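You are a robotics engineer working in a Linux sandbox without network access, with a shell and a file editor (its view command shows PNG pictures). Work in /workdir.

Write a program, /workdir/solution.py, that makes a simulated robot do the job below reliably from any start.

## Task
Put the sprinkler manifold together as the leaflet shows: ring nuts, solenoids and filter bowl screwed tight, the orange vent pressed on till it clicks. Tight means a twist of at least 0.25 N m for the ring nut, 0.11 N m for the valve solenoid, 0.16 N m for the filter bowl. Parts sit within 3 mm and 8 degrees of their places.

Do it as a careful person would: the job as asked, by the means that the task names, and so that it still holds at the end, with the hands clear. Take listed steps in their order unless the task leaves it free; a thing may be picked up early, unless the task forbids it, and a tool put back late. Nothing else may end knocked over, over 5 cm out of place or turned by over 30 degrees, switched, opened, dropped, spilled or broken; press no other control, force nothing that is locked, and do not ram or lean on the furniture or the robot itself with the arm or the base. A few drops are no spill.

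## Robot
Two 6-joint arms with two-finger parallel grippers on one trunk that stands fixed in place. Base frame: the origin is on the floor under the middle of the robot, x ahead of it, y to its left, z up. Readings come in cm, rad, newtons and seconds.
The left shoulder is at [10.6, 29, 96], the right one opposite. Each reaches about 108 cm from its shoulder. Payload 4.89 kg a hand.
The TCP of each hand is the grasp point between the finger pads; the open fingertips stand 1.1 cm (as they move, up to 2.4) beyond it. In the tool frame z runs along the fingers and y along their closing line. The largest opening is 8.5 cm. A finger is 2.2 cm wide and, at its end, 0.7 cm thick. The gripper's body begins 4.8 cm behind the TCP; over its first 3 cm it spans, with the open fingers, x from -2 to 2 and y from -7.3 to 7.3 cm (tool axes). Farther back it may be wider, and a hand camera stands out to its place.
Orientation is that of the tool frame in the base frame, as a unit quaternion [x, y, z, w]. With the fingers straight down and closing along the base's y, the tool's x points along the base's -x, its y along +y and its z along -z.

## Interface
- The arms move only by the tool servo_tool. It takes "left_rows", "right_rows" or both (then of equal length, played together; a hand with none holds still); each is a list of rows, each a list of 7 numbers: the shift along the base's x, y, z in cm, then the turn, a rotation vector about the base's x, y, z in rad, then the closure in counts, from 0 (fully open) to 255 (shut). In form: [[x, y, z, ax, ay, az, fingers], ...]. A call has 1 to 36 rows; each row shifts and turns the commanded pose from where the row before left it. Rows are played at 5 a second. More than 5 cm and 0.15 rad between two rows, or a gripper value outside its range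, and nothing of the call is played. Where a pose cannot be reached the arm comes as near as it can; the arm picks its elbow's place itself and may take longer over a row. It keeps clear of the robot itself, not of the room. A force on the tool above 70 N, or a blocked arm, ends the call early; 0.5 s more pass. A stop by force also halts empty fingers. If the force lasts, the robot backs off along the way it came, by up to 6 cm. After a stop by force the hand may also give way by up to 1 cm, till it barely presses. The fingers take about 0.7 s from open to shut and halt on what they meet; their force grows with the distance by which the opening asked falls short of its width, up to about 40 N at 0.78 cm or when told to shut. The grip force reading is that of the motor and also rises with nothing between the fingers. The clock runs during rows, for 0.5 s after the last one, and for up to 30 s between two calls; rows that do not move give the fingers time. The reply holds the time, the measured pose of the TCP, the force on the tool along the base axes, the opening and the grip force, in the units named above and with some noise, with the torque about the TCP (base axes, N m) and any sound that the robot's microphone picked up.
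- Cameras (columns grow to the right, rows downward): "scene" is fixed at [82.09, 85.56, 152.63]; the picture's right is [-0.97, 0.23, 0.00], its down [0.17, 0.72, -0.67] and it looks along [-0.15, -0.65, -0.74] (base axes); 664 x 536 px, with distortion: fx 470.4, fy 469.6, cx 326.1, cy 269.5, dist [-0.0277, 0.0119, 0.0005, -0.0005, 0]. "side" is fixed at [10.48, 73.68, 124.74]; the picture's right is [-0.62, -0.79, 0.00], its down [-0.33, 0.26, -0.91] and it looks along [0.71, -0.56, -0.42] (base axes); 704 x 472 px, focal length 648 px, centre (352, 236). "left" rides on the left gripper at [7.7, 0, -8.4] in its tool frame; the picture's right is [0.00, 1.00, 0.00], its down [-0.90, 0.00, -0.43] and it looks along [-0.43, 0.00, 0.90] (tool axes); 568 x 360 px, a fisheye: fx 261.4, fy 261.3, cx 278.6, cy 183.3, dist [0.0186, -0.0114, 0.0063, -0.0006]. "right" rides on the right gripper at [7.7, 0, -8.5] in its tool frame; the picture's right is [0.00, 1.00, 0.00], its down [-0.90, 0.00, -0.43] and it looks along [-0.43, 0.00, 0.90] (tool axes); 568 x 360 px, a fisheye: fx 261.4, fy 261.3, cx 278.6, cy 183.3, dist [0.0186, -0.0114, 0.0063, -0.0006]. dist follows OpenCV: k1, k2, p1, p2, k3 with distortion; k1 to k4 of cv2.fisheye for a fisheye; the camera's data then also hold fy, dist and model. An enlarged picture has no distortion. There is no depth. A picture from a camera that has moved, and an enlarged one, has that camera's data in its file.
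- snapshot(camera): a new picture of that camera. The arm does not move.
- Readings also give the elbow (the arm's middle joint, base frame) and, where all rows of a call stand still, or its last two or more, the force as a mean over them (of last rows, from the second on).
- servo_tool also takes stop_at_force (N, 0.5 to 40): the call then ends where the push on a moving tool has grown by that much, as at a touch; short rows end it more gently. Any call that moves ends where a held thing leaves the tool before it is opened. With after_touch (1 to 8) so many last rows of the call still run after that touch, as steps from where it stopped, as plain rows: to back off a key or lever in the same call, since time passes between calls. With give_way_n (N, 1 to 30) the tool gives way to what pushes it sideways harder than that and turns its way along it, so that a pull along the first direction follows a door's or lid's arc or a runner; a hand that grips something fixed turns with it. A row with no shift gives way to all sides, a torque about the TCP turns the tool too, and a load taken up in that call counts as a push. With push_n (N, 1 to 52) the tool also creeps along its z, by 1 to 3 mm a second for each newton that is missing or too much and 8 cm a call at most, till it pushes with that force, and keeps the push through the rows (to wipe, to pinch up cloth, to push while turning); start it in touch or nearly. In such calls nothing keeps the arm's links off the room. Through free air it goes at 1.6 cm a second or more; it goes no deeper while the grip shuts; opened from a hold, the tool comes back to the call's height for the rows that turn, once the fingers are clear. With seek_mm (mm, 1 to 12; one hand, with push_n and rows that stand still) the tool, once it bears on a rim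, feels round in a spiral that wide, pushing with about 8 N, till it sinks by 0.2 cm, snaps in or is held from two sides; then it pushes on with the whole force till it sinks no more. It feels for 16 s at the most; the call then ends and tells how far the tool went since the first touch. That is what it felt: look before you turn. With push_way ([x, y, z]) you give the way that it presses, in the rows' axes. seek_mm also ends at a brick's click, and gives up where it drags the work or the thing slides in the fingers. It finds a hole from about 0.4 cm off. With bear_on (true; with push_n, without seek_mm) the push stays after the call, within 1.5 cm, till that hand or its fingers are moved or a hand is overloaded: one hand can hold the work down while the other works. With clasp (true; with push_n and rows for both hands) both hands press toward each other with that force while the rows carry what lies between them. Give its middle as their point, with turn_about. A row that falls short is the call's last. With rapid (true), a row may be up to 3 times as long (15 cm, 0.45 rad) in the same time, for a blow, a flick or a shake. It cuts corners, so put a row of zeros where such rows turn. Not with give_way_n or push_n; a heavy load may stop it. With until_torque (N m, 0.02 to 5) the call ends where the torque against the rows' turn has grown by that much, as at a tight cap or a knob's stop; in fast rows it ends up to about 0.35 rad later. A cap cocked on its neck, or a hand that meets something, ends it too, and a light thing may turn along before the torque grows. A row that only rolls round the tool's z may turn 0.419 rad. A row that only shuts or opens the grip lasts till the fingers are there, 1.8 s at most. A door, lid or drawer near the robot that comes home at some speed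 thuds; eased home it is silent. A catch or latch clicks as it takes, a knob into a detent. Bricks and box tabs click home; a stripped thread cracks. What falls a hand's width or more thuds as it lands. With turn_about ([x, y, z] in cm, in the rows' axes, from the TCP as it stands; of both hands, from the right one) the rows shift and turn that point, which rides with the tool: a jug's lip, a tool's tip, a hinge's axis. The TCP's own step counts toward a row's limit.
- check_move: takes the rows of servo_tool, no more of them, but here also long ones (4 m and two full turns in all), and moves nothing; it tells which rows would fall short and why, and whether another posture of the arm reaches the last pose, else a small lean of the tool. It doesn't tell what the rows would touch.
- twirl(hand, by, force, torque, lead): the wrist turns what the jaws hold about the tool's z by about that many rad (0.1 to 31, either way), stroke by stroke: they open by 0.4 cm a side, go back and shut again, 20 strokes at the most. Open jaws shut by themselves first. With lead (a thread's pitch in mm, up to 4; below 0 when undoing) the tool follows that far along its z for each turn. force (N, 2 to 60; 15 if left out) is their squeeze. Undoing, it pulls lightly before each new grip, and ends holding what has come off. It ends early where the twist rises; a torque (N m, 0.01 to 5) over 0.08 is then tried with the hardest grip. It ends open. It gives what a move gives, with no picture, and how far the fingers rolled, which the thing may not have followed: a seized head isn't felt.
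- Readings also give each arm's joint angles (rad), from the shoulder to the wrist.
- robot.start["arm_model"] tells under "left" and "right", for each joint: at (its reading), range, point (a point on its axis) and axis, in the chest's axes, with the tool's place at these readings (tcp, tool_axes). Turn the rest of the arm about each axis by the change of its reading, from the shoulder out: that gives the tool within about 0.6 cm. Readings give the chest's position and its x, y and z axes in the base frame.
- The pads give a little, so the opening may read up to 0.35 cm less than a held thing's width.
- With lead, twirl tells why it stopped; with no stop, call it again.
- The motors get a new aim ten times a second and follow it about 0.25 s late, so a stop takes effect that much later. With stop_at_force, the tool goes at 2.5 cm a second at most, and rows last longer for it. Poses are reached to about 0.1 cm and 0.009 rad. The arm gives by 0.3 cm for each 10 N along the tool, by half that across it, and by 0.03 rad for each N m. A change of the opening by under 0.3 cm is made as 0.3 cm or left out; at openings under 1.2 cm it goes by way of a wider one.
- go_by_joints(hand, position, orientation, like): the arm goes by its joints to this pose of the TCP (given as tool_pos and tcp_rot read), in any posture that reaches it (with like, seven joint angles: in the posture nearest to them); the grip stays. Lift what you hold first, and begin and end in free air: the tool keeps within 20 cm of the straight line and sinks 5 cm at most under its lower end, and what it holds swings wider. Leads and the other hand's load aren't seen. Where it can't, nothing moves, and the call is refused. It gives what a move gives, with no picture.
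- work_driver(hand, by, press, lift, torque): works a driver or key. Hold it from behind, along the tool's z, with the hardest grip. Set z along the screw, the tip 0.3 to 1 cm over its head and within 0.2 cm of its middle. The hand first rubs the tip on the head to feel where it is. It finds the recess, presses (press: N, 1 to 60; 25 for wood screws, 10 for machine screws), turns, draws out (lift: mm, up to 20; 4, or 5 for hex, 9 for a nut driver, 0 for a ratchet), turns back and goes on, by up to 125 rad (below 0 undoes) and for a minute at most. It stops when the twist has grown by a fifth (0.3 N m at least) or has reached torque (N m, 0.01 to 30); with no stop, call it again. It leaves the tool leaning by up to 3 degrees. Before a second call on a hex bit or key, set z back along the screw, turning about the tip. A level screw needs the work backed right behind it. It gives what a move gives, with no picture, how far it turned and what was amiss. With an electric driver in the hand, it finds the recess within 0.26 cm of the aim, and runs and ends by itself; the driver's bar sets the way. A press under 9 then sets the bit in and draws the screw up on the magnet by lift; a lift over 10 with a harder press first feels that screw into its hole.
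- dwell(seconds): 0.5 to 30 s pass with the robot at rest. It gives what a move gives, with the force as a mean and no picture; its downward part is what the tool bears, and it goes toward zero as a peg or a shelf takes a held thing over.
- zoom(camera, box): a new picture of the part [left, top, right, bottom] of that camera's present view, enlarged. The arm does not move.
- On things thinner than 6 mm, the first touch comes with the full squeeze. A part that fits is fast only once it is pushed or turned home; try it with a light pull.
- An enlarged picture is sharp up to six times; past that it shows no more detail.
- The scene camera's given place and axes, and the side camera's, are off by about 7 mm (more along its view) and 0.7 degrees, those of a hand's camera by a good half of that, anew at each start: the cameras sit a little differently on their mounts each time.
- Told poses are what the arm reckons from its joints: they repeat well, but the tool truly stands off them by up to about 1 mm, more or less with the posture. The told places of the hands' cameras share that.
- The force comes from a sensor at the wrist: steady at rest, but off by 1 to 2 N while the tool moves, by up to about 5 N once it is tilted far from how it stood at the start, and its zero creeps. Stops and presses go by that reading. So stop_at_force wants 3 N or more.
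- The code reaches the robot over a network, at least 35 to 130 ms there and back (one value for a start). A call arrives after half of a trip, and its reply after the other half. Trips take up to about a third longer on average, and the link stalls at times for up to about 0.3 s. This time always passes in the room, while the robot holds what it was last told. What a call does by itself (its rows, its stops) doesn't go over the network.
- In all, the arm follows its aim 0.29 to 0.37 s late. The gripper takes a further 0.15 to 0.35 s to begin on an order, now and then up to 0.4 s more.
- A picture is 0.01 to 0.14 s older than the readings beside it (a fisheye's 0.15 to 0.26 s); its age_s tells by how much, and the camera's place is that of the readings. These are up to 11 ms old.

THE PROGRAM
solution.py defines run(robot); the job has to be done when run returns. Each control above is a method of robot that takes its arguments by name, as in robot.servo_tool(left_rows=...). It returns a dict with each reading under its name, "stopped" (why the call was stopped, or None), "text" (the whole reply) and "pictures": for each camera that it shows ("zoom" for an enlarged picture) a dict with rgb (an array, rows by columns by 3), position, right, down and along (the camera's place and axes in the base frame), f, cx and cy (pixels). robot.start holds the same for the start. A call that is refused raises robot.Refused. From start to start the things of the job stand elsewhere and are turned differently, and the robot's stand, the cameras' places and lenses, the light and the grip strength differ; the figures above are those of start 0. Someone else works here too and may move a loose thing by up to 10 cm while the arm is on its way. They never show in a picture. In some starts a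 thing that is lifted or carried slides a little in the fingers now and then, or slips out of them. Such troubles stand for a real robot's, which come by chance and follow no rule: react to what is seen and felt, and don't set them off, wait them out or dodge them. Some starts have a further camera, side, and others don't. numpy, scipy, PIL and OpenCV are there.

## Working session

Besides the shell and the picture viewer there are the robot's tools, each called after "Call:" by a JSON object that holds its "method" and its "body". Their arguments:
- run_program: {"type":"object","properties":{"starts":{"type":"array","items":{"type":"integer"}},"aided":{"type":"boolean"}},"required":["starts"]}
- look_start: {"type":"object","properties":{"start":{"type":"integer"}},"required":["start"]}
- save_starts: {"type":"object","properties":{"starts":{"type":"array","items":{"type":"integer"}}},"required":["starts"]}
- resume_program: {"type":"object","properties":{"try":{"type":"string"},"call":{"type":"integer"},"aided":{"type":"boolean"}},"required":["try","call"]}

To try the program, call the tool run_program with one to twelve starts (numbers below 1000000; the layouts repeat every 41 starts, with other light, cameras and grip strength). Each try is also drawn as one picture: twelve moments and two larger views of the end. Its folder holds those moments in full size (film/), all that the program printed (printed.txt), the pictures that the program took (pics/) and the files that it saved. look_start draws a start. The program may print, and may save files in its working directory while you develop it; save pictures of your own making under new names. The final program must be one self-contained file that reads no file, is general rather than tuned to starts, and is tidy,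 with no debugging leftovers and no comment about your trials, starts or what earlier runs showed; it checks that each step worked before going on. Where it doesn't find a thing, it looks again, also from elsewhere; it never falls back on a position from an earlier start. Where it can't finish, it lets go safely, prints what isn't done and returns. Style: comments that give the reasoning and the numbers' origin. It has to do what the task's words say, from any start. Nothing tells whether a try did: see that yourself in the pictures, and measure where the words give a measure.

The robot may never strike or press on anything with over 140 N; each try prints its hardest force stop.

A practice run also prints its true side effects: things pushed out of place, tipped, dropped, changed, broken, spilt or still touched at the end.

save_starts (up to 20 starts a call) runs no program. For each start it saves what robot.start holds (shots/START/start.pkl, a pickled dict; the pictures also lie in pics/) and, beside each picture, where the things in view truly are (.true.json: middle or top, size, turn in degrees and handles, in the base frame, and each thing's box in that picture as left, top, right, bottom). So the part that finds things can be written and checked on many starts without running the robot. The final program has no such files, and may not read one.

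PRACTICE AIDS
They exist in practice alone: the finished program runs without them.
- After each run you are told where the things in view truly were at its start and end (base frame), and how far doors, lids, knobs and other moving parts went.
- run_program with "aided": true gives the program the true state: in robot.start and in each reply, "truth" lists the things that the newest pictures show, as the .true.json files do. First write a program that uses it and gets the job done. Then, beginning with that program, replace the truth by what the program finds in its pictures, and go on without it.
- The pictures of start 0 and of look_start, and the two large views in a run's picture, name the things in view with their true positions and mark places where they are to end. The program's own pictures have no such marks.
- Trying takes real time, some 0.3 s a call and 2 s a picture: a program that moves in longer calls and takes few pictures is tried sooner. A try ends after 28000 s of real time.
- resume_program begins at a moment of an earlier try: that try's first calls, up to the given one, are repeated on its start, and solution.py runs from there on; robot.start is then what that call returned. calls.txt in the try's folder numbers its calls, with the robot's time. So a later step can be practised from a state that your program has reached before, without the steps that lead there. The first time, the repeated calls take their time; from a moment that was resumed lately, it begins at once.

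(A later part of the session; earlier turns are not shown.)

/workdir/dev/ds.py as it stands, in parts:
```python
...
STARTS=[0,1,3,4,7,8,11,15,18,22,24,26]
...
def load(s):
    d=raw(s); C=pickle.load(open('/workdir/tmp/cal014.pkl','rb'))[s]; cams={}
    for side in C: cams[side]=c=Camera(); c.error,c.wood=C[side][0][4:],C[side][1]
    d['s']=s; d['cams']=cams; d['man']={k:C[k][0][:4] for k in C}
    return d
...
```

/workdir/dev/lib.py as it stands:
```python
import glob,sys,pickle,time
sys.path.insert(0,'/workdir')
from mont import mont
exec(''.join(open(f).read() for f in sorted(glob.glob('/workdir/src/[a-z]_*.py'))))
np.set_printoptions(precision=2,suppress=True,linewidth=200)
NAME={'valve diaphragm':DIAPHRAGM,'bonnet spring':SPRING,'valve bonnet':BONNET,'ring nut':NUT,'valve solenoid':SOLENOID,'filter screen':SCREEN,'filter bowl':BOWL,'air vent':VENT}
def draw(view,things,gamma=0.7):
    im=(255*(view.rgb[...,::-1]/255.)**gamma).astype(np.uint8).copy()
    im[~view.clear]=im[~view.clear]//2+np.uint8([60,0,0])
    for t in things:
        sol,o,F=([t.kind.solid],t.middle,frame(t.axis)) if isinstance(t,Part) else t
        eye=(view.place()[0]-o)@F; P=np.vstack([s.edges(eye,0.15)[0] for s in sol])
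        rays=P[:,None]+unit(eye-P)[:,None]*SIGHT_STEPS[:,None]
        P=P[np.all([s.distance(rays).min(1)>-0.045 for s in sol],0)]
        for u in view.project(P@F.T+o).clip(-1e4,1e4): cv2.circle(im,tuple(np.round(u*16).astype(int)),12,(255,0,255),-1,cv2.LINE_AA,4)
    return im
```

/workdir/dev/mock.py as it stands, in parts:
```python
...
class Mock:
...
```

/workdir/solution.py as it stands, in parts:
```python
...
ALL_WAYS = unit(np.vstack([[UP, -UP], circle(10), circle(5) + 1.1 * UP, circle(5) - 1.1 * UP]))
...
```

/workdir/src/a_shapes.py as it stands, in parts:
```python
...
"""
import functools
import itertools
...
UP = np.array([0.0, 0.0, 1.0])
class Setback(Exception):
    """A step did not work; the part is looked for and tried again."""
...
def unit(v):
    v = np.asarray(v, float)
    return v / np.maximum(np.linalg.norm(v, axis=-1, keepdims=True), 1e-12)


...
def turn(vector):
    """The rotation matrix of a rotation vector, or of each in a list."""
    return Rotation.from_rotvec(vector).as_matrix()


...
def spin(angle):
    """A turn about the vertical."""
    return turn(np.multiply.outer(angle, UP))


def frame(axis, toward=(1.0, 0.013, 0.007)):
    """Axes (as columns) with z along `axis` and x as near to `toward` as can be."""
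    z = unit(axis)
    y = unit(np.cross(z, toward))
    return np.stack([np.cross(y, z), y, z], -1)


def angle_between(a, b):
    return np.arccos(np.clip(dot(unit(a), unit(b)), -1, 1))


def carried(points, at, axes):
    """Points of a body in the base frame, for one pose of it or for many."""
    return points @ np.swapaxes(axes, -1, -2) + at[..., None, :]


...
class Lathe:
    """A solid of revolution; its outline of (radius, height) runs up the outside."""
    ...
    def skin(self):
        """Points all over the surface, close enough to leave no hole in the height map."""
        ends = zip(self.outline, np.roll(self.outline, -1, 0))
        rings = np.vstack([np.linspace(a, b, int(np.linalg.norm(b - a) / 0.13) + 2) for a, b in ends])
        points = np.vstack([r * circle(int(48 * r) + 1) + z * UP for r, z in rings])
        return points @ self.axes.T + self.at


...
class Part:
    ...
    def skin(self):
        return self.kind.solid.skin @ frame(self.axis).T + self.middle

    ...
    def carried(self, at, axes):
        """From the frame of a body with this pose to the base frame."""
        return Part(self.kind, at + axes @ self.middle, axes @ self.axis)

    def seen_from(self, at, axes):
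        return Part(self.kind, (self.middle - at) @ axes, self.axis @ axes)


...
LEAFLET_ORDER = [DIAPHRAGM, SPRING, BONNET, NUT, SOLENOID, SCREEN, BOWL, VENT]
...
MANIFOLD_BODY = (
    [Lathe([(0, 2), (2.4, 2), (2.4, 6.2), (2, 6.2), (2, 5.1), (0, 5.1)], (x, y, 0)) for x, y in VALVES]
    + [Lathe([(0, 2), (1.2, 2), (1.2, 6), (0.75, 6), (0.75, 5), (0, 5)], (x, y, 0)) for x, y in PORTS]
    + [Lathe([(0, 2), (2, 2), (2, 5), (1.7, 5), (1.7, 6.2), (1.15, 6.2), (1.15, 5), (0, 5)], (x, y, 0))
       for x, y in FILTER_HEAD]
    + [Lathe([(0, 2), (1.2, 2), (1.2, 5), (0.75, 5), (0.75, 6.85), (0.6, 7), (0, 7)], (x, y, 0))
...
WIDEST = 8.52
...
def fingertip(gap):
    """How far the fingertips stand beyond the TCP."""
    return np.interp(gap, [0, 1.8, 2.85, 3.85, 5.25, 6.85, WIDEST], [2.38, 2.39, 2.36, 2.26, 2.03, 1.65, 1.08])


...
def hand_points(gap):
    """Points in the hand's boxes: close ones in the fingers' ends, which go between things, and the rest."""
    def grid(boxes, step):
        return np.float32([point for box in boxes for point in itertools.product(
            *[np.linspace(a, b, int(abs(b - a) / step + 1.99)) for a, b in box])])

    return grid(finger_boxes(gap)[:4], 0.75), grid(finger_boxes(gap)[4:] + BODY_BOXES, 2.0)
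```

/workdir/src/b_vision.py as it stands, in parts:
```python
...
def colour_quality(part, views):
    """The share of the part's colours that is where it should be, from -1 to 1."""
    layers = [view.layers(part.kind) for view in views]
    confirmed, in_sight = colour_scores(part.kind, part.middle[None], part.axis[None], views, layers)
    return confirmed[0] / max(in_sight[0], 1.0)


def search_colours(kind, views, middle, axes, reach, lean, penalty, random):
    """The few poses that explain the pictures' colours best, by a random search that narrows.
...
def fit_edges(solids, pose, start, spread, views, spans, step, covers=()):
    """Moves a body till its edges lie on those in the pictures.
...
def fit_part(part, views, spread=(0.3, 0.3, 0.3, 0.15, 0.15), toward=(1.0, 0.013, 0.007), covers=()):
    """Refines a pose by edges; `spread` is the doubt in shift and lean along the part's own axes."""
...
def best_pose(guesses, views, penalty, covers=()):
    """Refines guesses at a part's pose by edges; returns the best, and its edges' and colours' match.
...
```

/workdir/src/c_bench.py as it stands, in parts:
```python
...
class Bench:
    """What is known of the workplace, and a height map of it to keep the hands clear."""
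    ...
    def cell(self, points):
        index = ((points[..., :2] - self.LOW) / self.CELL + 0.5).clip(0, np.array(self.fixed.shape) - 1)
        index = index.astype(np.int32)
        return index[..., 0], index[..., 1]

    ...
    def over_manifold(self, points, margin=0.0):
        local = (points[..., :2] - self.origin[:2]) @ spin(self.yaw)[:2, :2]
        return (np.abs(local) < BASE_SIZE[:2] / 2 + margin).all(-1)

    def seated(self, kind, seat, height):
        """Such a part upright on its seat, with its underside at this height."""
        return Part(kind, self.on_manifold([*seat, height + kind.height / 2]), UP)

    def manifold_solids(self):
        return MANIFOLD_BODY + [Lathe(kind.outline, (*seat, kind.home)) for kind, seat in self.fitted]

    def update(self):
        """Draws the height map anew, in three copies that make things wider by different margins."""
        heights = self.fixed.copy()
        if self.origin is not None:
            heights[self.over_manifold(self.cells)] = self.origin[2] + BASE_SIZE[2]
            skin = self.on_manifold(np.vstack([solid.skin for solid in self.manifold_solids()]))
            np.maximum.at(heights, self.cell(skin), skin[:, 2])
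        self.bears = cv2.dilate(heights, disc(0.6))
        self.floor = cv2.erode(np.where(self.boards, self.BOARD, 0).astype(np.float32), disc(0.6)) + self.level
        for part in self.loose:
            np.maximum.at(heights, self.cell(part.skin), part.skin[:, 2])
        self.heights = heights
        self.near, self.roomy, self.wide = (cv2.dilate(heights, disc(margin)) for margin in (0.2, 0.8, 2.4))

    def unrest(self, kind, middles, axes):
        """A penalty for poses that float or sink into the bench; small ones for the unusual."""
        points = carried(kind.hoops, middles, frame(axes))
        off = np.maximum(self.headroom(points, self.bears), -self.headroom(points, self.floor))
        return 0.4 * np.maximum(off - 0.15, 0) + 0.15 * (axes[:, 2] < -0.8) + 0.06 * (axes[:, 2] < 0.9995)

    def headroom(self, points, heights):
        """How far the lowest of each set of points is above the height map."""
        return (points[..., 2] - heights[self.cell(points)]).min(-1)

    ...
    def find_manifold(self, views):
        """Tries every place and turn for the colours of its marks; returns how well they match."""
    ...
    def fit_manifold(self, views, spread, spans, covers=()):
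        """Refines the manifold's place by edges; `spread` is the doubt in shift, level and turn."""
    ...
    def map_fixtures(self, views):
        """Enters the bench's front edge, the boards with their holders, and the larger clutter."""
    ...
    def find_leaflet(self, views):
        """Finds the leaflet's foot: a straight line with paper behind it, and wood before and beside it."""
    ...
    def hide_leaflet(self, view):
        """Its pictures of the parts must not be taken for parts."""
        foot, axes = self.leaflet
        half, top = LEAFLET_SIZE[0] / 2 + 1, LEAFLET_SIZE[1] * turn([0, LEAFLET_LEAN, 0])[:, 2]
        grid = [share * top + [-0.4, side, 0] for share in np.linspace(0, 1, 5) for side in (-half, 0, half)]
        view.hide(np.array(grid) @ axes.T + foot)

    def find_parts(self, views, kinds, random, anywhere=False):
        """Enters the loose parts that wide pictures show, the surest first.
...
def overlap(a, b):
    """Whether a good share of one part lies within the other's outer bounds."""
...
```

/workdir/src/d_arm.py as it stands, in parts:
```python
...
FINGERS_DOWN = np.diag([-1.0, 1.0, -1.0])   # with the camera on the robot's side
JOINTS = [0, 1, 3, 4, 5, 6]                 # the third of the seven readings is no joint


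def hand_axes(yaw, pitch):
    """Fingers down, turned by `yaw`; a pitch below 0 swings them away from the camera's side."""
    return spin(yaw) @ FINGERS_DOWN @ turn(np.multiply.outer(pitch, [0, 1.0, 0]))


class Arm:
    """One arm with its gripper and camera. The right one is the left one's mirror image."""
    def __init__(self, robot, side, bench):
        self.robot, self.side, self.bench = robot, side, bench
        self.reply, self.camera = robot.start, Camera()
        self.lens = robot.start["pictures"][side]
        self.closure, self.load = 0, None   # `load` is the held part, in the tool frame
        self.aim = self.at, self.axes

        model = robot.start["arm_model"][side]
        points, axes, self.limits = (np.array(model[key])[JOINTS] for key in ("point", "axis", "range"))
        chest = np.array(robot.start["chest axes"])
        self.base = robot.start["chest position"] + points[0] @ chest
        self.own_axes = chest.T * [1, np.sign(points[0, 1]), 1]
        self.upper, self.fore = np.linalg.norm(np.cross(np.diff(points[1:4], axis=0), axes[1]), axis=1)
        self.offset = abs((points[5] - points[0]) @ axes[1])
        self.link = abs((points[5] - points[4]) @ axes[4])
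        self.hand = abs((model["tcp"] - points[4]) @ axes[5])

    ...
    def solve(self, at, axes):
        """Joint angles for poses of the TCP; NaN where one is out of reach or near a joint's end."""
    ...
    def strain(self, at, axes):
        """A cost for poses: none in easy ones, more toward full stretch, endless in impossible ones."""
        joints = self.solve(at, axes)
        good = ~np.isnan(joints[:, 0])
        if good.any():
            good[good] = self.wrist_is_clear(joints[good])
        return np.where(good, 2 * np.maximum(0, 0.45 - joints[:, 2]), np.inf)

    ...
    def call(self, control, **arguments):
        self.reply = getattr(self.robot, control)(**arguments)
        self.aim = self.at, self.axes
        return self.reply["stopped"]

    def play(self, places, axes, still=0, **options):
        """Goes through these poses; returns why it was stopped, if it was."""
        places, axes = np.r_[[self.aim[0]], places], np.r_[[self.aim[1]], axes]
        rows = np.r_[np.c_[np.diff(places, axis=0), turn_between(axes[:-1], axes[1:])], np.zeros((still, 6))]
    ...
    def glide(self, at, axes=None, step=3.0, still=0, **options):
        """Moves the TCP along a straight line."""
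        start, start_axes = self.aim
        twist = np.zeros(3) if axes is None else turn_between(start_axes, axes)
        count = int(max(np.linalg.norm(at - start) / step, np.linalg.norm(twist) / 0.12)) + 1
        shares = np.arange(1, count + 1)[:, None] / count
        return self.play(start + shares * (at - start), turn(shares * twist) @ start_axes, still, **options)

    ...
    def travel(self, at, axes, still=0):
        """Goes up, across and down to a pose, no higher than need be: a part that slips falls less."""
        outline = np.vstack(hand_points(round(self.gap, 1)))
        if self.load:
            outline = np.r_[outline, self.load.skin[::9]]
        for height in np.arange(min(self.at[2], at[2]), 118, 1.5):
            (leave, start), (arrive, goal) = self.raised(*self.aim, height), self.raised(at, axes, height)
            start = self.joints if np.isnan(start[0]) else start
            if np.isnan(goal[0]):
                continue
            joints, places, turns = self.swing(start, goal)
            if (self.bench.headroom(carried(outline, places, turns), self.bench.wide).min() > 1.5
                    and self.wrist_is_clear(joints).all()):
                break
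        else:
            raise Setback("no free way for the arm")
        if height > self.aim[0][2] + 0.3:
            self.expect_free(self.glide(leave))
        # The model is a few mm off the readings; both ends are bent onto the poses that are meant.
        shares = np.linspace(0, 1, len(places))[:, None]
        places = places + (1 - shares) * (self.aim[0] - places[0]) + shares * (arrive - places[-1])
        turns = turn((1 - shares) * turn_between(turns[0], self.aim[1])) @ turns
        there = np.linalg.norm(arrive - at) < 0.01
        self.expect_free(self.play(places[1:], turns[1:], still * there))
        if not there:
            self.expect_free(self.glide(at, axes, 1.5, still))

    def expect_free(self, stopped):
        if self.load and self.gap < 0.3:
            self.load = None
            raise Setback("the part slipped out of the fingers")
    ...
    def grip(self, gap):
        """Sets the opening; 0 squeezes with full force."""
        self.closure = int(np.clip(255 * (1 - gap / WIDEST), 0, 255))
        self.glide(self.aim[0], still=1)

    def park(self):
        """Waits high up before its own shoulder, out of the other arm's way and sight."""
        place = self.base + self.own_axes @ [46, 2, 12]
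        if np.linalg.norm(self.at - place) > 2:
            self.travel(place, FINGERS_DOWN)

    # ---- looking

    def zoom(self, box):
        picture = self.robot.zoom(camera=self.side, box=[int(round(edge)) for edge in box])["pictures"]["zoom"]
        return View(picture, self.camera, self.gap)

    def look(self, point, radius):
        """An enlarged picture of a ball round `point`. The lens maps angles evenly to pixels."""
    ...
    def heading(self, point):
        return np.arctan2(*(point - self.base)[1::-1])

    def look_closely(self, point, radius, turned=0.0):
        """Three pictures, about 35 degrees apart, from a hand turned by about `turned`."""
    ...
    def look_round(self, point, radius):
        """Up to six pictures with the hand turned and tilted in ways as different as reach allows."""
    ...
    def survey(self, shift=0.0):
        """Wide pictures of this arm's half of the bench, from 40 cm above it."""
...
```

```bash
cd /workdir; cat > src/e_grasp.py <<'E'


# ---------------------------------------------------------------- choosing grasps

APPROACH = 4.0    # the last stretch to a grasp, and the first away from it, runs along the fingers
SPARE = 1.1       # how much wider than the part the fingers are on that stretch
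TURNS = np.radians(np.arange(0, 360, 15))


@dataclass
class Grasp:
    arm: Arm
    at: np.ndarray
    axes: np.ndarray
    width: float
    for_seat: bool   # or else the part is to be set down in a better way first


def held_part(kind, height, width, depth, aside=0.0, lean=0.0):
    """A part in the tool frame, gripped at this height of its own, `depth` behind the fingertips."""
    axis = np.array([np.sin(lean), 0, -np.cos(lean)])
    return Part(kind, [aside, 0, fingertip(width) - depth] + (kind.height / 2 - height) * axis, axis)


@functools.cache
def ways_to_hold(kind):
    """(cost, width, part in the tool frame) for each grip in which only the pads meet the part."""
    ways = []
    for depth, aside in itertools.product((1.2, 0.8, 0.45), (0, -0.55, 0.55)):
        cost = 0.6 * (1.2 - depth) + 0.4 * abs(aside)
        for (rank, (height, width)), lean in itertools.product(enumerate(kind.holds), TURNS):
            held = held_part(kind, height, width, depth, aside, lean)
            x, y, z = held.skin[::3].T
            if not ((np.abs(x) < 1.25) & (np.abs(y) > width / 2 + 0.15) & (z < fingertip(width) + 0.15)).any():
                ways.append((cost + 0.3 * rank, width, held))
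        # By its ends it cannot be stood up, but it can be got out of a corner.
        for sign in (-1, 1):
            ways.append((cost, kind.height, Part(kind, np.array([aside, 0, fingertip(kind.height) - depth]),
                                                 np.array([0.0, sign, 0]))))
    return ways


def hand_poses(held, goal):
    """Poses of the hand that bring a held part to `goal`, one for each turn about its axis."""
    axes = frame(goal.axis, UP + [1e-3, 0, 0]) @ spin(TURNS) @ frame(held.axis, np.cross([1e-3, 1, 0], held.axis)).T
    return goal.middle - axes @ held.middle, axes


def hindrance(arm, at, axes, width):
    """A cost for gripping or letting go in these poses, from reach and from the room for the hand."""
    bench, costs = arm.bench, np.full(len(at), np.inf)
    good = np.flatnonzero(axes[:, 2, 2] < -0.2)   # flatter than that, the wrist would meet the bench
    back = at - APPROACH * axes[..., 2]
    costs[good] = 0.3 * (1 + axes[good, 2, 2])
    for place in (at, back, at + 3 * UP):
        costs[good] += arm.strain(place[good], axes[good]) / 3
        good = np.flatnonzero(np.isfinite(costs))
    gap = min(round(width + SPARE, 1), WIDEST)
    swing = (fingertip(width) - fingertip(gap)) * np.float32([0, 0, 1])
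    for some in np.array_split(good, len(good) // 400 + 1):
        tips, rest = (carried(points + swing, np.float32(at[some]), np.float32(axes[some]))
                      for points in hand_points(gap))
        way = np.float32(back[some] - at[some])[:, None]
        room = np.min([bench.headroom(tips + share * way, bench.near) for share in (0, 0.4, 1)]
                      + [bench.headroom(rest + share * way, bench.roomy) - 0.4 for share in (0, 1)], 0)
        costs[some] += (np.where(room > 0.06, 2.5 * (0.35 - room).clip(0), np.inf)
                        + 0.6 * (0.1 - bench.headroom(tips, bench.roomy)).clip(0, 1)
                        + 0.2 * (0.8 - bench.headroom(rest, bench.wide)).clip(0, 2))
    return costs


def seat_poses(arm, held, width, seat):
    """Poses that hold a part home on its seat, and their cost; it is least with the wrist in mid-range."""
    at, axes = hand_poses(held, arm.bench.seated(held.kind, seat, held.kind.home))
    costs = hindrance(arm, at, axes, width) + arm.strain(at + (held.kind.rim + 2 - held.kind.home) * UP, axes)
    return at, axes, costs + 0.15 * np.abs(np.nan_to_num(arm.solve(at, axes)[:, 5]))


def setting_down(arm, held, width, spots, costs):
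    """The best pose in which to set a held part down on one of these spots, and its cost.

    Upright is by far the best. Where the grip does not allow that, the part is leant as near to
    upright as can be and left to settle.
    """
    lean = np.arctan2(held.axis[0], -held.axis[2])
    for pitch in sorted([-lean, *np.radians(np.arange(-75, 76, 15))], key=lambda pitch: -np.cos(pitch + lean)):
        axes = hand_axes(TURNS, np.full(len(TURNS), pitch))
        tilt = angle_between(axes[0] @ held.axis, UP)
        if tilt < 0.15:
            axes = hand_poses(held, Part(held.kind, UP, UP))[1]
        hang = ((held.skin - held.middle) @ axes[0, 2]).min()
        at = (spots[:, None] - hang * UP - axes @ held.middle).reshape(-1, 3)
        axes = np.tile(axes, (len(spots), 1, 1))
        total = hindrance(arm, at, axes, width) + np.repeat(costs, len(TURNS))
        best = total.argmin()
        if np.isfinite(total[best]):
            return total[best] + (tilt > 0.15) * (3 + tilt), at[best], axes[best]
    return np.inf, None, None


def grasps(arm, part, ways, shake):
    """For each way to hold a part that works, the cheapest pose: (cost, way, at, axes), cheapest first."""
    found = []
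    for axis in [part.axis, -part.axis][:1 + part.kind.either_way_up]:
        for width in {way[1] for way in ways}:
            alike = [way for way in ways if way[1] == width]
            at, axes = map(np.array, zip(*[hand_poses(way[2], Part(part.kind, part.middle, axis)) for way in alike]))
            costs = hindrance(arm, at.reshape(-1, 3), axes.reshape(-1, 3, 3), width).reshape(len(alike), -1)
            costs += shake(costs.shape) + 0.05 * np.abs(np.nan_to_num(arm.solve(at, axes)[..., 5]))
            found += [(way[0] + cost.min(), way, places[cost.argmin()], turns[cost.argmin()])
                      for way, cost, places, turns in zip(alike, costs, at, axes) if np.isfinite(cost.min())]
    return sorted(found, key=lambda entry: entry[0])
E
cat > src/f_job.py <<'E'


# ---------------------------------------------------------------- the job

class Job:
    def __init__(self, robot):
        self.bench = Bench()
        self.left, self.right = self.arms = [Arm(robot, side, self.bench) for side in ("left", "right")]
        self.random = np.random.default_rng(0)
        self.setbacks = 0      # since the last part was finished
        self.stale = False     # whether something may lie where the map does not have it

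    def missing(self, kind):
        return [seat for seat in kind.seats if (kind, seat) not in self.bench.fitted]

    def use(self, arm):
        """One arm works at a time."""
        (self.right if arm is self.left else self.left).park()
        return arm

    # ---- finding things

    def wide_views(self, shift):
        return [view for arm in (self.right, self.left) for view in self.use(arm).survey(shift)]

    def look_over(self):
        """Maps the workplace, and learns from the manifold how each hand's camera truly sits."""
        bench = self.bench
        for shift in (0, 6, -6):
            views = self.wide_views(shift)
            if bench.find_manifold(views) > 0.4:   # 0.6 or more where it stands
                break
        else:
            raise Setback("the manifold is not to be seen")
        bench.find_leaflet(views)
        for view in views:
            bench.hide_leaflet(view)
        bench.map_fixtures(views)
        bench.fixed = np.maximum(bench.fixed, (bench.level + 8) * (bench.fixed > 0))   # parts may stand anywhere
        bench.update()
        origin, yaw = self.calibrate(self.left)
        bench.origin, bench.yaw, bench.level = origin, yaw, origin[2]
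        self.calibrate(self.right)
        bench.map_fixtures(views)
        bench.update()
        bench.find_parts(views, LEAFLET_ORDER, self.random)

    def calibrate(self, arm):
        """Fits the camera's error and the manifold's pose together; returns that pose."""
        def pose(x, view):
            return x[:3], spin(x[3]), x[4:]

        views = self.use(arm).look_round(self.bench.origin + 3 * UP, 14)
        start = np.r_[self.bench.origin, self.bench.yaw, np.zeros(6)]
        spread = np.array([1, 1, 0.5, 0.1] + [0.4] * 3 + [0.007] * 3)   # of the camera, as its data say
        best, best_quality = start, 0
        for attempt in range(8):
            first = start + 0.4 * bool(attempt) * spread * self.random.normal(size=10)
            x, quality = fit_edges(MANIFOLD_BODY, pose, first, spread, views, (1, 0.7, 0.5, 0.3, 0.2, 0.12, 0.1), 0.4)
            if quality > best_quality:
                best, best_quality = x, quality
            if best_quality > 0.46:
                break
        if best_quality < 0.3:
            raise Setback("the manifold's outline does not show clearly enough")
        arm.camera.error = best[4:]
        return best[:3], best[3]

    def follow_manifold(self, views, covers):
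        """The manifold stands loose, so its place is renewed from each picture that shows it."""
        for spans in ((0.3, 0.2, 0.12, 0.08), (1.5, 1, 0.7, 0.5, 0.3, 0.2, 0.12, 0.08)):
            origin, yaw, quality = self.bench.fit_manifold(views, (spans[0], 0.05, 0.1 * spans[0]), spans, covers)
            if quality > 0.33:
                self.bench.origin, self.bench.yaw = origin, yaw
                self.bench.update()
                return
        self.stale = True
        raise Setback("the manifold is not where it was")

    def search(self, shift):
        """Looks over the bench again for the manifold and all that is still loose."""
        bench, views = self.bench, self.wide_views(shift)
        for view in views:
            bench.hide_leaflet(view)
        try:
            self.follow_manifold(views, [])
        except Setback:
            bench.find_manifold(views)
            self.follow_manifold(views, [])
        bench.find_parts(views, list(filter(self.missing, LEAFLET_ORDER)), self.random, anywhere=True)
        self.stale = False

    def examine(self, guess, arm):
        """Measures a part's pose from close by. Returns None, and forgets it, if it is not there."""
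        bench, kind = self.bench, guess.kind
        on_manifold = bench.over_manifold(guess.middle, 1.0)
        views = self.use(arm).look_closely(guess.middle, kind.size + (4.5 if on_manifold else 2.2))
        bench.loose.remove(guess)
        covers, guesses = [], [guess]
        if on_manifold:
            self.follow_manifold(views, [guess.solid])
            covers = bench.covers()
            guesses += [bench.seated(kind, seat, height) for seat in self.missing(kind)
                        for height in {kind.rest, kind.home}
                        if np.linalg.norm(bench.on_manifold([*seat, 0])[:2] - guess.middle[:2]) < 3]
        guesses += search_colours(kind, views, guess.middle, ALL_WAYS, 0.8, 0.45, bench.unrest, self.random)
        part, edges, colours = best_pose(guesses, views, bench.unrest, covers)
        if kind.either_way_up and part.axis[2] < 0:
            part.axis = -part.axis
        found = edges > 0.3 and edges + colours > 0.6 and bench.unrest(kind, part.middle[None], part.axis[None]) < 0.5
        if found:
            bench.loose = [part] + [other for other in bench.loose if not overlap(part, other)]
        bench.update()
        return part if found else None

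    def find(self, kind):
        """The next part of this kind, and the arm that has measured it."""
        for shift in (0, 5, -5) if self.stale else (None, 0, 5, -5):
            if shift is not None:
                self.search(shift)
            guesses = [part for part in self.bench.loose if part.kind is kind]
            # If the first is gone it is a hazard in an unknown place, so the search comes at once.
            for guess in guesses[:1] if shift is None else guesses:
                arm = self.arm_for(guess)
                part = self.examine(guess, arm)
                if part:
                    return part, arm
        raise Setback(f"no {kind.name} is to be seen")

    def arm_for(self, part):
        if self.bench.over_manifold(part.middle):
            return self.left
        grasp = self.plan(part, self.arms)
        return grasp.arm if grasp else min(self.arms, key=lambda arm: np.linalg.norm(arm.base - part.middle))

    # ---- planning

    def staging_spots(self, part):
        """A dozen good places for a part, all where the left hand can take it from above."""
        spots, costs = self.bench.spots(part.kind.radius)
        costs = costs + 0.012 * np.linalg.norm(spots - part.middle, axis=1) + self.shake(len(costs))
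        costs += self.left.strain(spots + [0.7, 0, part.kind.height + 6], hand_axes(self.left.heading(spots), 0 * costs))
        chosen = []
        for i in np.argsort(costs)[:np.isfinite(costs).sum()]:
            if len(chosen) < 12 and all(np.linalg.norm(spots[i] - spots[j]) > 5 for j in chosen):
                chosen.append(i)
        return spots[chosen], costs[chosen]

    def shake(self, shape):
        """Chance added to costs after setbacks, so that the same thing is not tried for ever."""
        return self.random.uniform(0, 0.5 * min(self.setbacks, 4), shape)

    def plan(self, part, arms, for_seat=True):
        """The best grasp: one that serves to fit the part if there is any, else one to set it down."""
        best, least, ways = None, np.inf, ways_to_hold(part.kind)
        with self.bench.without(part):
            if for_seat and self.left in arms:
                straight = [way for way in ways if way[2].axis[2] < -0.95]
                for cost, (_, width, held), at, axes in grasps(self.left, part, straight, self.shake):
                    cost += 1.5 * abs(held.axis[0])
                    if cost < least:
                        cost += seat_poses(self.left, held, width, self.missing(part.kind)[0])[2].min()
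                    if cost < least:
                        best, least = Grasp(self.left, at, axes, width, True), cost
                if least < 3 + self.setbacks:
                    return best
            spots, costs = self.staging_spots(part)
            for arm in arms if len(spots) else []:
                for cost, (_, width, held), at, axes in grasps(arm, part, ways, self.shake):
                    cost += 1.5
                    if cost + costs[0] + (3 if held.axis[2] > -0.2 else 0) < least:
                        cost += setting_down(arm, held, width, spots, costs)[0]
                        if cost < least:
                            best, least = Grasp(arm, at, axes, width, False), cost
        return best

    # ---- handling

    def reach(self, arm, at, axes, width, part=None):
        """Brings the open fingers round a part, after a last look that it is still there, and shuts them."""
        self.use(arm).grip(width + SPARE)
        arm.travel(at - APPROACH * axes[:, 2], axes, still=3)
        if part:
            views = [arm.look(part.middle, part.kind.size + 1)]
            covers = self.bench.covers() if self.bench.over_manifold(part.middle, 1.0) else []
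            seen, edges = fit_part(part, views, (0.1, 0.1, 0.1, 0.05, 0.05), covers=covers)
            if edges + colour_quality(seen, views) < 0.45 or np.linalg.norm(seen.middle - part.middle) > 0.5:
                raise Setback(f"the {part.kind.name} is not where it was")
        if arm.glide(at, step=0.3, stop_at_force=5) and np.linalg.norm(arm.at - at) > 0.3:
            arm.let_go(width)
            raise Setback("the fingers met something on the way to the part")
        arm.grip(0)
        if abs(arm.gap - width) > 0.4:
            arm.let_go(max(arm.gap, width))
            raise Setback("the fingers did not close on the part")

    def pick_up(self, part, grasp):
        arm = grasp.arm
        self.reach(arm, grasp.at, grasp.axes, grasp.width, part)
        self.bench.loose.remove(part)
        self.bench.update()
        arm.load = part.seen_from(grasp.at, arm.axes)
        arm.expect_free(arm.glide(arm.aim[0] + 2 * UP, step=0.4, still=3, stop_at_force=10))
        self.measure_load(arm)

    def measure_load(self, arm):
        """Sees how the part lies in the fingers, in which it may slide; returns the picture."""
        expected = arm.load.carried(arm.at, arm.axes)
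        kind, across = expected.kind, arm.axes[:, 1]
        views = [arm.look(expected.middle, kind.size + 1.5)]

        def unlikely(kind, middles, axes):
            """The pads keep it midway between them and square to them."""
            return (0.5 * np.abs((middles - arm.at) @ across) + np.abs((axes - expected.axis) @ across)
                    + 0.1 * np.linalg.norm(middles - expected.middle, axis=-1) + 0.1 * angle_between(axes, expected.axis))

        best, best_match = expected, -np.inf
        for guess in [expected] + search_colours(kind, views, expected.middle, np.tile(expected.axis, (6, 1)),
                                                 0.6, 0.4, unlikely, self.random)[:3]:
            part, edges = fit_part(guess, views, (0.15, 0.1, 0.15, 0.02, 0.1), np.cross(across + 1e-3, guess.axis))
            match = edges + colour_quality(part, views) - unlikely(kind, part.middle, part.axis)
            if match > best_match:
                best, best_match = part, match
        if best_match > 0.3:
            arm.load = best.seen_from(arm.at, arm.axes)
        return views[0]

    def hover(self, arm, goal, on_manifold):
        """Trims the hand's pose till the held part is seen to be at `goal()`."""
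        for _ in range(4):
            view = self.measure_load(arm)
            held = arm.load.carried(arm.at, arm.axes)
            if on_manifold:
                self.follow_manifold([view, arm.look(goal().middle - 2 * UP, 10)], [held.solid])
            lean = np.cross(held.axis, goal().axis)
            axes = turn(unit(lean) * angle_between(held.axis, goal().axis)) @ arm.axes
            at = goal().middle - axes @ arm.load.middle
            if np.linalg.norm(lean) > 0.6 or not np.isfinite(arm.strain(at[None], axes[None])[0]):
                raise Setback("the part has turned in the fingers")
            close = np.linalg.norm(at - arm.at) < 0.3 and np.linalg.norm(lean) < 0.06
            arm.expect_free(arm.glide(at, axes, 0.5, 0 if close else 3, stop_at_force=8))
            if close:
                return

    def set_down(self, arm):
        """Stands the held part on a free spot, or lays it there."""
        width = arm.gap
        for _ in range(4):
            spots, costs = self.staging_spots(arm.load.carried(arm.at, arm.axes))
            _, at, axes = setting_down(arm, arm.load, width, spots, costs)
            if at is None:
                break
            goal = arm.load.carried(at + UP, axes)
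            arm.travel(at + UP, axes, still=3)
            if goal.axis[2] > 0.99:
                self.hover(arm, lambda: goal, False)
            arm.lower(1.6)
            part = arm.load.carried(arm.at, arm.axes)
            if self.bench.headroom(part.skin, self.bench.fixed) < 0.45:
                self.bench.loose.insert(0, part)
                self.bench.update()
                arm.let_go(width)
                return
            # Something is in the way there.
            self.bench.fixed[self.bench.cell(part.skin)] = part.skin[:, 2].min()
            self.bench.update()
        raise Setback("no place to set the part down")

    def put_on(self, kind):
        """Lowers the part that the left hand holds onto its seat, and lets go."""
        arm, bench, seat, width = self.left, self.bench, self.missing(kind)[0], self.left.gap

        def short():
            return arm.load.carried(arm.at, arm.axes).middle[2] - bench.seated(kind, seat, kind.rest).middle[2]

        for _ in range(3):
            at, axes, costs = seat_poses(arm, arm.load, width, seat)
            if not np.isfinite(costs.min()):
                raise Setback("the part cannot be put on as it is held")
            best = (costs + self.shake(len(costs))).argmin()
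            arm.travel(at[best] + (kind.rim + 1 - kind.home) * UP, axes[best], still=3)
            self.hover(arm, lambda: bench.seated(kind, seat, kind.rim + 1), True)
            arm.lower(short() + 0.3)
            if short() > 0.22:   # half of the least step from a rim down to the seat
                arm.glide(arm.at, still=4, push_n=6, seek_mm=3, push_way=[0, 0, -1])
                arm.expect_free(None)
            if short() < 0.3:
                bench.loose.insert(0, bench.seated(kind, seat, kind.rest))
                bench.update()
                arm.let_go(width)
                return
            arm.expect_free(arm.glide(arm.at + (kind.rim + 1 - kind.rest - short()) * UP, step=0.4))
        raise Setback(f"the {kind.name} does not go onto its seat")

    def take_hold(self, part, seat, height):
        """Grips a part that is on its seat, from straight above and on the seat's axis."""
        kind, (hold, width) = part.kind, part.kind.holds[0]
        with self.bench.without(part):
            at, axes, costs = seat_poses(self.left, held_part(kind, hold, width, 0.9), width, seat)
        if not np.isfinite(costs.min()):
            raise Setback("the seat is out of reach")
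        self.reach(self.left, at[costs.argmin()] + (height - kind.home) * UP, axes[costs.argmin()], width)

    def screw(self, part, seat):
        """Runs a thread down, and tightens it while pressing on it, lest the manifold turn along."""
        arm, kind = self.left, part.kind
        for _ in range(4):
            self.take_hold(part, seat, kind.rest)
            arm.glide(arm.at - 0.1 * UP)
            # Each thread has two turns.
            arm.call("twirl", hand=arm.side, by=15, force=15, torque=0.8 * kind.tight, lead=kind.pitch)
            arm.let_go(kind.holds[0][1])
            self.take_hold(part, seat, kind.home)
            # The twist is taken well beyond what is asked, as its reading is 0.03 N m uncertain.
            roll = np.r_[np.zeros(5), np.arange(1, 32) * 0.025]
            tight = arm.play(np.tile(arm.at, (len(roll), 1)), arm.axes @ spin(roll),
                             push_n=15, until_torque=1.8 * kind.tight)
            arm.let_go(kind.holds[0][1])
            if tight:
                return
        raise Setback(f"the {kind.name} turns and does not get tight")

    def press(self, part, seat):
        """Presses the vent home with the shut fingertips."""
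        arm, kind = self.left, part.kind
        with self.bench.without(part):
            at, axes, costs = seat_poses(arm, held_part(kind, kind.height, 0, 0), 0, seat)
        if not np.isfinite(costs.min()):
            raise Setback("the seat is out of reach")
        self.use(arm).grip(0)
        above = at[costs.argmin()] + (part.middle[2] - self.bench.seated(kind, seat, kind.home).middle[2] + 0.5) * UP
        arm.travel(above, axes[costs.argmin()])
        for force in (26, 38):   # push fits take up to 30 N
            if not arm.clicked:
                arm.glide(at[costs.argmin()] - 1.5 * UP, step=0.08, stop_at_force=force)
                arm.glide(above)
        if not arm.clicked:
            raise Setback(f"the {kind.name} does not click")

    # ---- the steps

    def seat_under(self, part):
        """The free seat that a part stands on, if any, and how far it is above its final height."""
        for seat in self.missing(part.kind):
            off = part.middle - self.bench.seated(part.kind, seat, part.kind.home).middle
            if np.hypot(*off[:2]) < 0.3 and off[2] < part.kind.rest - part.kind.home + 0.3 and part.axis[2] > 0.985:
                return seat, off[2]
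        return None, None

    def move(self, part, arm):
        """Takes a part to its seat, or to where that can be done from."""
        kind, grasp = part.kind, self.plan(part, [arm])
        if grasp is None:
            neighbours = [other for other in self.bench.loose[1:] if np.linalg.norm(other.middle - part.middle) < 8]
            for other in sorted(neighbours, key=lambda other: np.linalg.norm(other.middle - part.middle)):
                part = self.examine(other, arm)
                grasp = part and self.plan(part, [arm], for_seat=False)
                if grasp:
                    break
            else:
                self.bench.loose.append(self.bench.loose.pop(0))
                raise Setback(f"there is no way to grip the {kind.name}")
        self.pick_up(part, grasp)
        if grasp.for_seat:
            self.left.clicked = False
            self.put_on(kind)
        else:
            self.set_down(arm)

    def fit(self, kind):
        """Fits one more part of this kind, going by what each look at it shows."""
        self.setbacks, fastened = 0, False
        for _ in range(16):
            try:
                for arm in self.arms:
                    if arm.load:
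                        self.set_down(arm)
                part, arm = self.find(kind)
                seat, above = self.seat_under(part)
                if seat is None:
                    fastened = False
                    self.move(part, arm)
                elif kind.rest == kind.home or (fastened and above < 0.28):
                    self.bench.loose.remove(part)
                    self.bench.fitted.append((kind, seat))
                    self.bench.update()
                    return True
                else:
                    (self.screw if kind.pitch else self.press)(part, seat)
                    fastened = True
            except Setback as setback:
                print(f"{kind.name}: {setback}")
                self.setbacks += 1
        return False

    def finish(self):
        for arm in self.arms:
            try:
                if arm.load:
                    self.set_down(arm)
                arm.park()
            except Setback as setback:
                print(setback)


def run(robot):
    job = Job(robot)
    try:
        job.look_over()
        # The leaflet's order is binding, so a part that cannot be fitted ends the work.
        all(job.fit(kind) for kind in LEAFLET_ORDER for _ in kind.seats)
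    except Setback as setback:
        print(setback)
    job.finish()
    undone = [kind.name for kind in LEAFLET_ORDER for _ in job.missing(kind)]
    print(f"Not fitted: {', '.join(undone)}." if undone else "The manifold is put together.")
E
python3 - <<'E'
p='src/d_arm.py'; s=open(p).read()
s=s.replace('''        self.aim = self.at, self.axes

        model''','''        self.clicked = False
        self.aim = self.at, self.axes

        model''')
s=s.replace('''        self.reply = getattr(self.robot, control)(**arguments)
        self.aim = self.at, self.axes
''','''        try:
            self.reply = getattr(self.robot, control)(**arguments)
        except self.robot.Refused as refusal:
            raise Setback(f"the robot refused: {refusal}") from refusal
        self.aim = self.at, self.axes
        self.clicked |= "heard: snap" in self.reply["text"]
''')
s=s.replace('''self.expect_free(self.glide(at, axes, 1.5, still))''','''self.expect_free(self.glide(at, axes, 0.6, still, stop_at_force=10))''')
s=s.replace('''        self.closure = int(np.clip(255 * (1 - gap / WIDEST), 0, 255))
        self.glide(self.aim[0], still=1)
''','''        closure = int(np.clip(255 * (1 - gap / WIDEST), 0, 255))
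        if closure != self.closure or abs(self.gap - gap) > 0.3:
            self.closure = closure
            self.glide(self.aim[0], still=1)

    def let_go(self, width):
        """Opens a little wider than `width`, and draws back along the fingers."""
        self.grip(width + SPARE)
        self.load = None
        self.glide(self.aim[0] - APPROACH * self.axes[:, 2], step=0.8)

    def lower(self, distance):
        """Goes down till the held part touches. At 0.6 cm a second the late stop adds some 6 N."""
        self.glide(self.aim[0] - distance * UP, step=0.12, stop_at_force=4)
        self.expect_free(None)
''')
s=s.replace("return np.arctan2(*(point - self.base)[1::-1])","return np.arctan2(point[..., 1] - self.base[1], point[..., 0] - self.base[0])")
s=s.replace('''JOINTS = [0, 1, 3, 4, 5, 6]                 # the third of the seven readings is no joint
''','''JOINTS = [0, 1, 3, 4, 5, 6]                 # the third of the seven readings is no joint
APPROACH = 4.0   # the last stretch to a grasp, and the first away from it, runs along the fingers
SPARE = 1.1      # how much wider than the part the fingers are on that stretch
''')
open(p,'w').write(s)
p='src/e_grasp.py'; s=open(p).read()
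s=s.replace('''APPROACH = 4.0    # the last stretch to a grasp, and the first away from it, runs along the fingers
SPARE = 1.1       # how much wider than the part the fingers are on that stretch
''','')
open(p,'w').write(s)
p='src/c_bench.py'; s=open(p).read()
s=s.replace('''    def update(self):''','''    def covers(self):
        """The manifold's solids in the base frame."""
        return [Lathe(solid.outline, self.on_manifold(solid.at), spin(self.yaw) @ solid.axes[:, 2])
                for solid in self.manifold_solids()]

    @contextlib.contextmanager
    def without(self, part):
        """Leaves a part out of the height map for a while."""
        loose, self.loose = self.loose, [other for other in self.loose if other is not part]
        self.update()
        yield
        self.loose = loose
        self.update()

    def update(self):''')
open(p,'w').write(s)
p='src/a_shapes.py'; s=open(p).read()
s=s.replace("import functools","import contextlib\nimport functools")
open(p,'w').write(s)
E
cat > dev/t_grasp.py <<'E'
from ds import *
from mock import Mock
def scene(s):
    f=f'../tmp/scene{s}.pkl'; d=load(s); B,vs=bench(d)
    if not os.path.exists(f):
        P=[]; rnd=np.random.default_rng(0)
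        for t,side,pk in d['parts']:
            k=NAME[t['name']]; v=views(d,side,pk); p=best_pose(search_colours(k,v,np.array(t['centre']),ALL_WAYS,.8,.45,B.unrest,rnd),v,B.unrest)[0]; P.append((k.name,p.middle,p.axis))
        pickle.dump(P,open(f,'wb'))
    K={k.name:k for k in LEAFLET_ORDER}; B.loose=[Part(K[n],m,a) for n,m,a in pickle.load(open(f,'rb'))]; B.update()
    st=pickle.load(open(f'../shots/{s}/start.pkl','rb')); J=Job(Mock(s,st,globals()) if 0 else Mock(st,globals())); J.bench=B
    for a in J.arms: a.bench=B
    return J
def one(s):
    J=scene(s); B=J.bench; o=[]
    for k in LEAFLET_ORDER:
        for p in [p for p in B.loose if p.kind is k]:
            tag=f"{k.name.split()[-1][:3]}{np.degrees(angle_between(p.axis,UP)):.0f}"
            for n in range(4):
                t0=time.time(); g=J.plan(p,J.arms); dt=time.time()-t0
                if g is None: tag+=f' NONE{p.middle}'; B.loose.remove(p); break
                h=p.seen_from(g.at,g.axes); B.loose.remove(p); B.update()
                if not(g.for_seat and n): tag+=f" {g.arm.side[0]}t{np.degrees(angle_between(g.axes[:,2],-UP)):.0f}f{np.degrees(angle_between(h.axis,-UP)):.0f}"+(f'[{dt:.0f}s]' if dt>8 else '')
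                if g.for_seat: break
                c,at,ax=setting_down(g.arm,h,g.width,*J.staging_spots(p)); p=h.carried(at,ax); tag+=f">({p.middle[0]:.0f},{p.middle[1]:.0f})"+('LAY' if p.axis[2]<.99 else ''); B.loose.append(p); B.update()
            B.fitted.append((k,J.missing(k)[0])); B.update(); o.append(tag)
    return f"{s}: "+' | '.join(o)
if __name__=='__main__':
    for r in Pool(2).imap(one,[int(a) for a in sys.argv[1:]] or STARTS): print(r,flush=True)
E
cd dev; export OMP_NUM_THREADS=1; time python3 t_grasp.py 0 1
```

```text
multiprocessing.pool.RemoteTraceback: 
"""
Traceback (most recent call last):
  File "/workdir/dev/t_grasp.py", line 20, in one
    t0=time.time(); g=J.plan(p,J.arms); dt=time.time()-t0
                      ~~~~~~^^^^^^^^^^
  File "<string>", line 1418, in plan
  File "<string>", line 1256, in grasps
  File "<string>", line 927, in solve
  File "<string>", line 50, in spin
  File "<string>", line 40, in turn
  File "scipy/spatial/transform/_rotation.pyx", line 1280, in scipy.spatial.transform._rotation.Rotation.from_rotvec
ValueError: Expected `rot_vec` to have shape (3,) or (N, 3), got (14, 24, 3)
"""

The above exception was the direct cause of the following exception:

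Traceback (most recent call last):
  File "/workdir/dev/t_grasp.py", line 29, in <module>
    for r in Pool(2).imap(one,[int(a) for a in sys.argv[1:]] or STARTS): print(r,flush=True)
             ~~~~~~~~~~~~^^^^^^^^^^^^^^^^^^^^^^^^^^^^^^^^^^^^^^^^^^^^^^
ValueError: Expected `rot_vec` to have shape (3,) or (N, 3), got (14, 24, 3)

real	0m17.519s
user	0m32.591s
sys	0m1.039s
```

```bash
cd /workdir; python3 - <<'E'
p='src/a_shapes.py'; s=open(p).read()
s=s.replace('''    return turn(np.multiply.outer(angle, UP))
''','''    return turn(np.outer(angle, UP)).reshape(np.shape(angle) + (3, 3))
''')
open(p,'w').write(s)
p='src/e_grasp.py'; s=open(p).read()
s=s.replace(" + 0.05 * np.abs(np.nan_to_num(arm.solve(at, axes)[..., 5]))","")
s=s.replace('''    """Poses that hold a part home on its seat, and their cost; it is least with the wrist in mid-range."""''','''    """Poses that hold a part home on its seat, and their cost."""''')
s=s.replace('''    return at, axes, costs + 0.15 * np.abs(np.nan_to_num(arm.solve(at, axes)[:, 5]))''','''    return at, axes, costs''')
open(p,'w').write(s)
p='src/d_arm.py'; s=open(p).read()
s=s.replace('''        """A cost for poses: none in easy ones, more toward full stretch, endless in impossible ones."""
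        joints = self.solve(at, axes)
''','''        """A cost for poses: more toward full stretch and the roll's ends, endless in impossible ones."""
        joints = self.solve(at, axes) if len(at) else np.zeros((0, 6))
''')
s=s.replace("2 * np.maximum(0, 0.45 - joints[:, 2]), np.inf)","2 * np.maximum(0, 0.45 - joints[:, 2]) + 0.03 * joints[:, 5] ** 2, np.inf)")
open(p,'w').write(s)
E
cd dev; export OMP_NUM_THREADS=1; time python3 t_grasp.py 0 1
```

```text
0: dia1 lt1f0>(87,41) lt0f0>(87,41) lt0f0>(87,41) lt0f0>(87,41) | dia2 lt2f0>(90,29) lt0f0>(89,24) lt0f0>(89,24) lt0f0>(89,24) | spr81 lt6f75>(77,53)LAY lt0f75>(77,53)LAY lt0f75>(77,53)LAY lt0f75>(77,53)LAY | spr1 lt1f0 | bon32 lt32f0 | bon0 lt0f0 | nut1 lt1f0 | nut1 lt15f15 | sol90 rt60f30>(75,-4)LAY rt46f15>(75,-4)LAY | sol90 rt45f45>(75,-4)LAY | scr0 lt0f0 | bow0 rt0f0>(75,-4) | ven2 rt17f15>(75,-4)LAY
1: dia1 lt1f0>(83,48) lt0f0>(83,48) lt0f0>(83,48) lt0f0>(83,48) | dia25 lt5f30>(77,52)LAY lt30f30>(77,52)LAY lt30f30>(77,52)LAY lt30f30>(77,52)LAY | spr2 lt2f0 | spr0 lt0f0 | bon0 lt0f0 | bon0 lt0f0 | nut1 lt1f0 | nut1 lt1f0 | sol90 rt15f90>(83,8)LAY lt0f90>(83,8)LAY lt0f90>(83,8)LAY lt0f90>(83,8)LAY | sol90 rt0f90>(79,-8)LAY lt60f30>(79,-8)LAY | scr0 lt0f0 | bow94 rt49f45>(79,-8)LAY rt60f30>(79,-8)LAY rt47f15>(79,-8)LAY | ven2 rt17f15>(79,-8)LAY
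real	0m51.825s
user	1m36.598s
sys	0m0.665s
```

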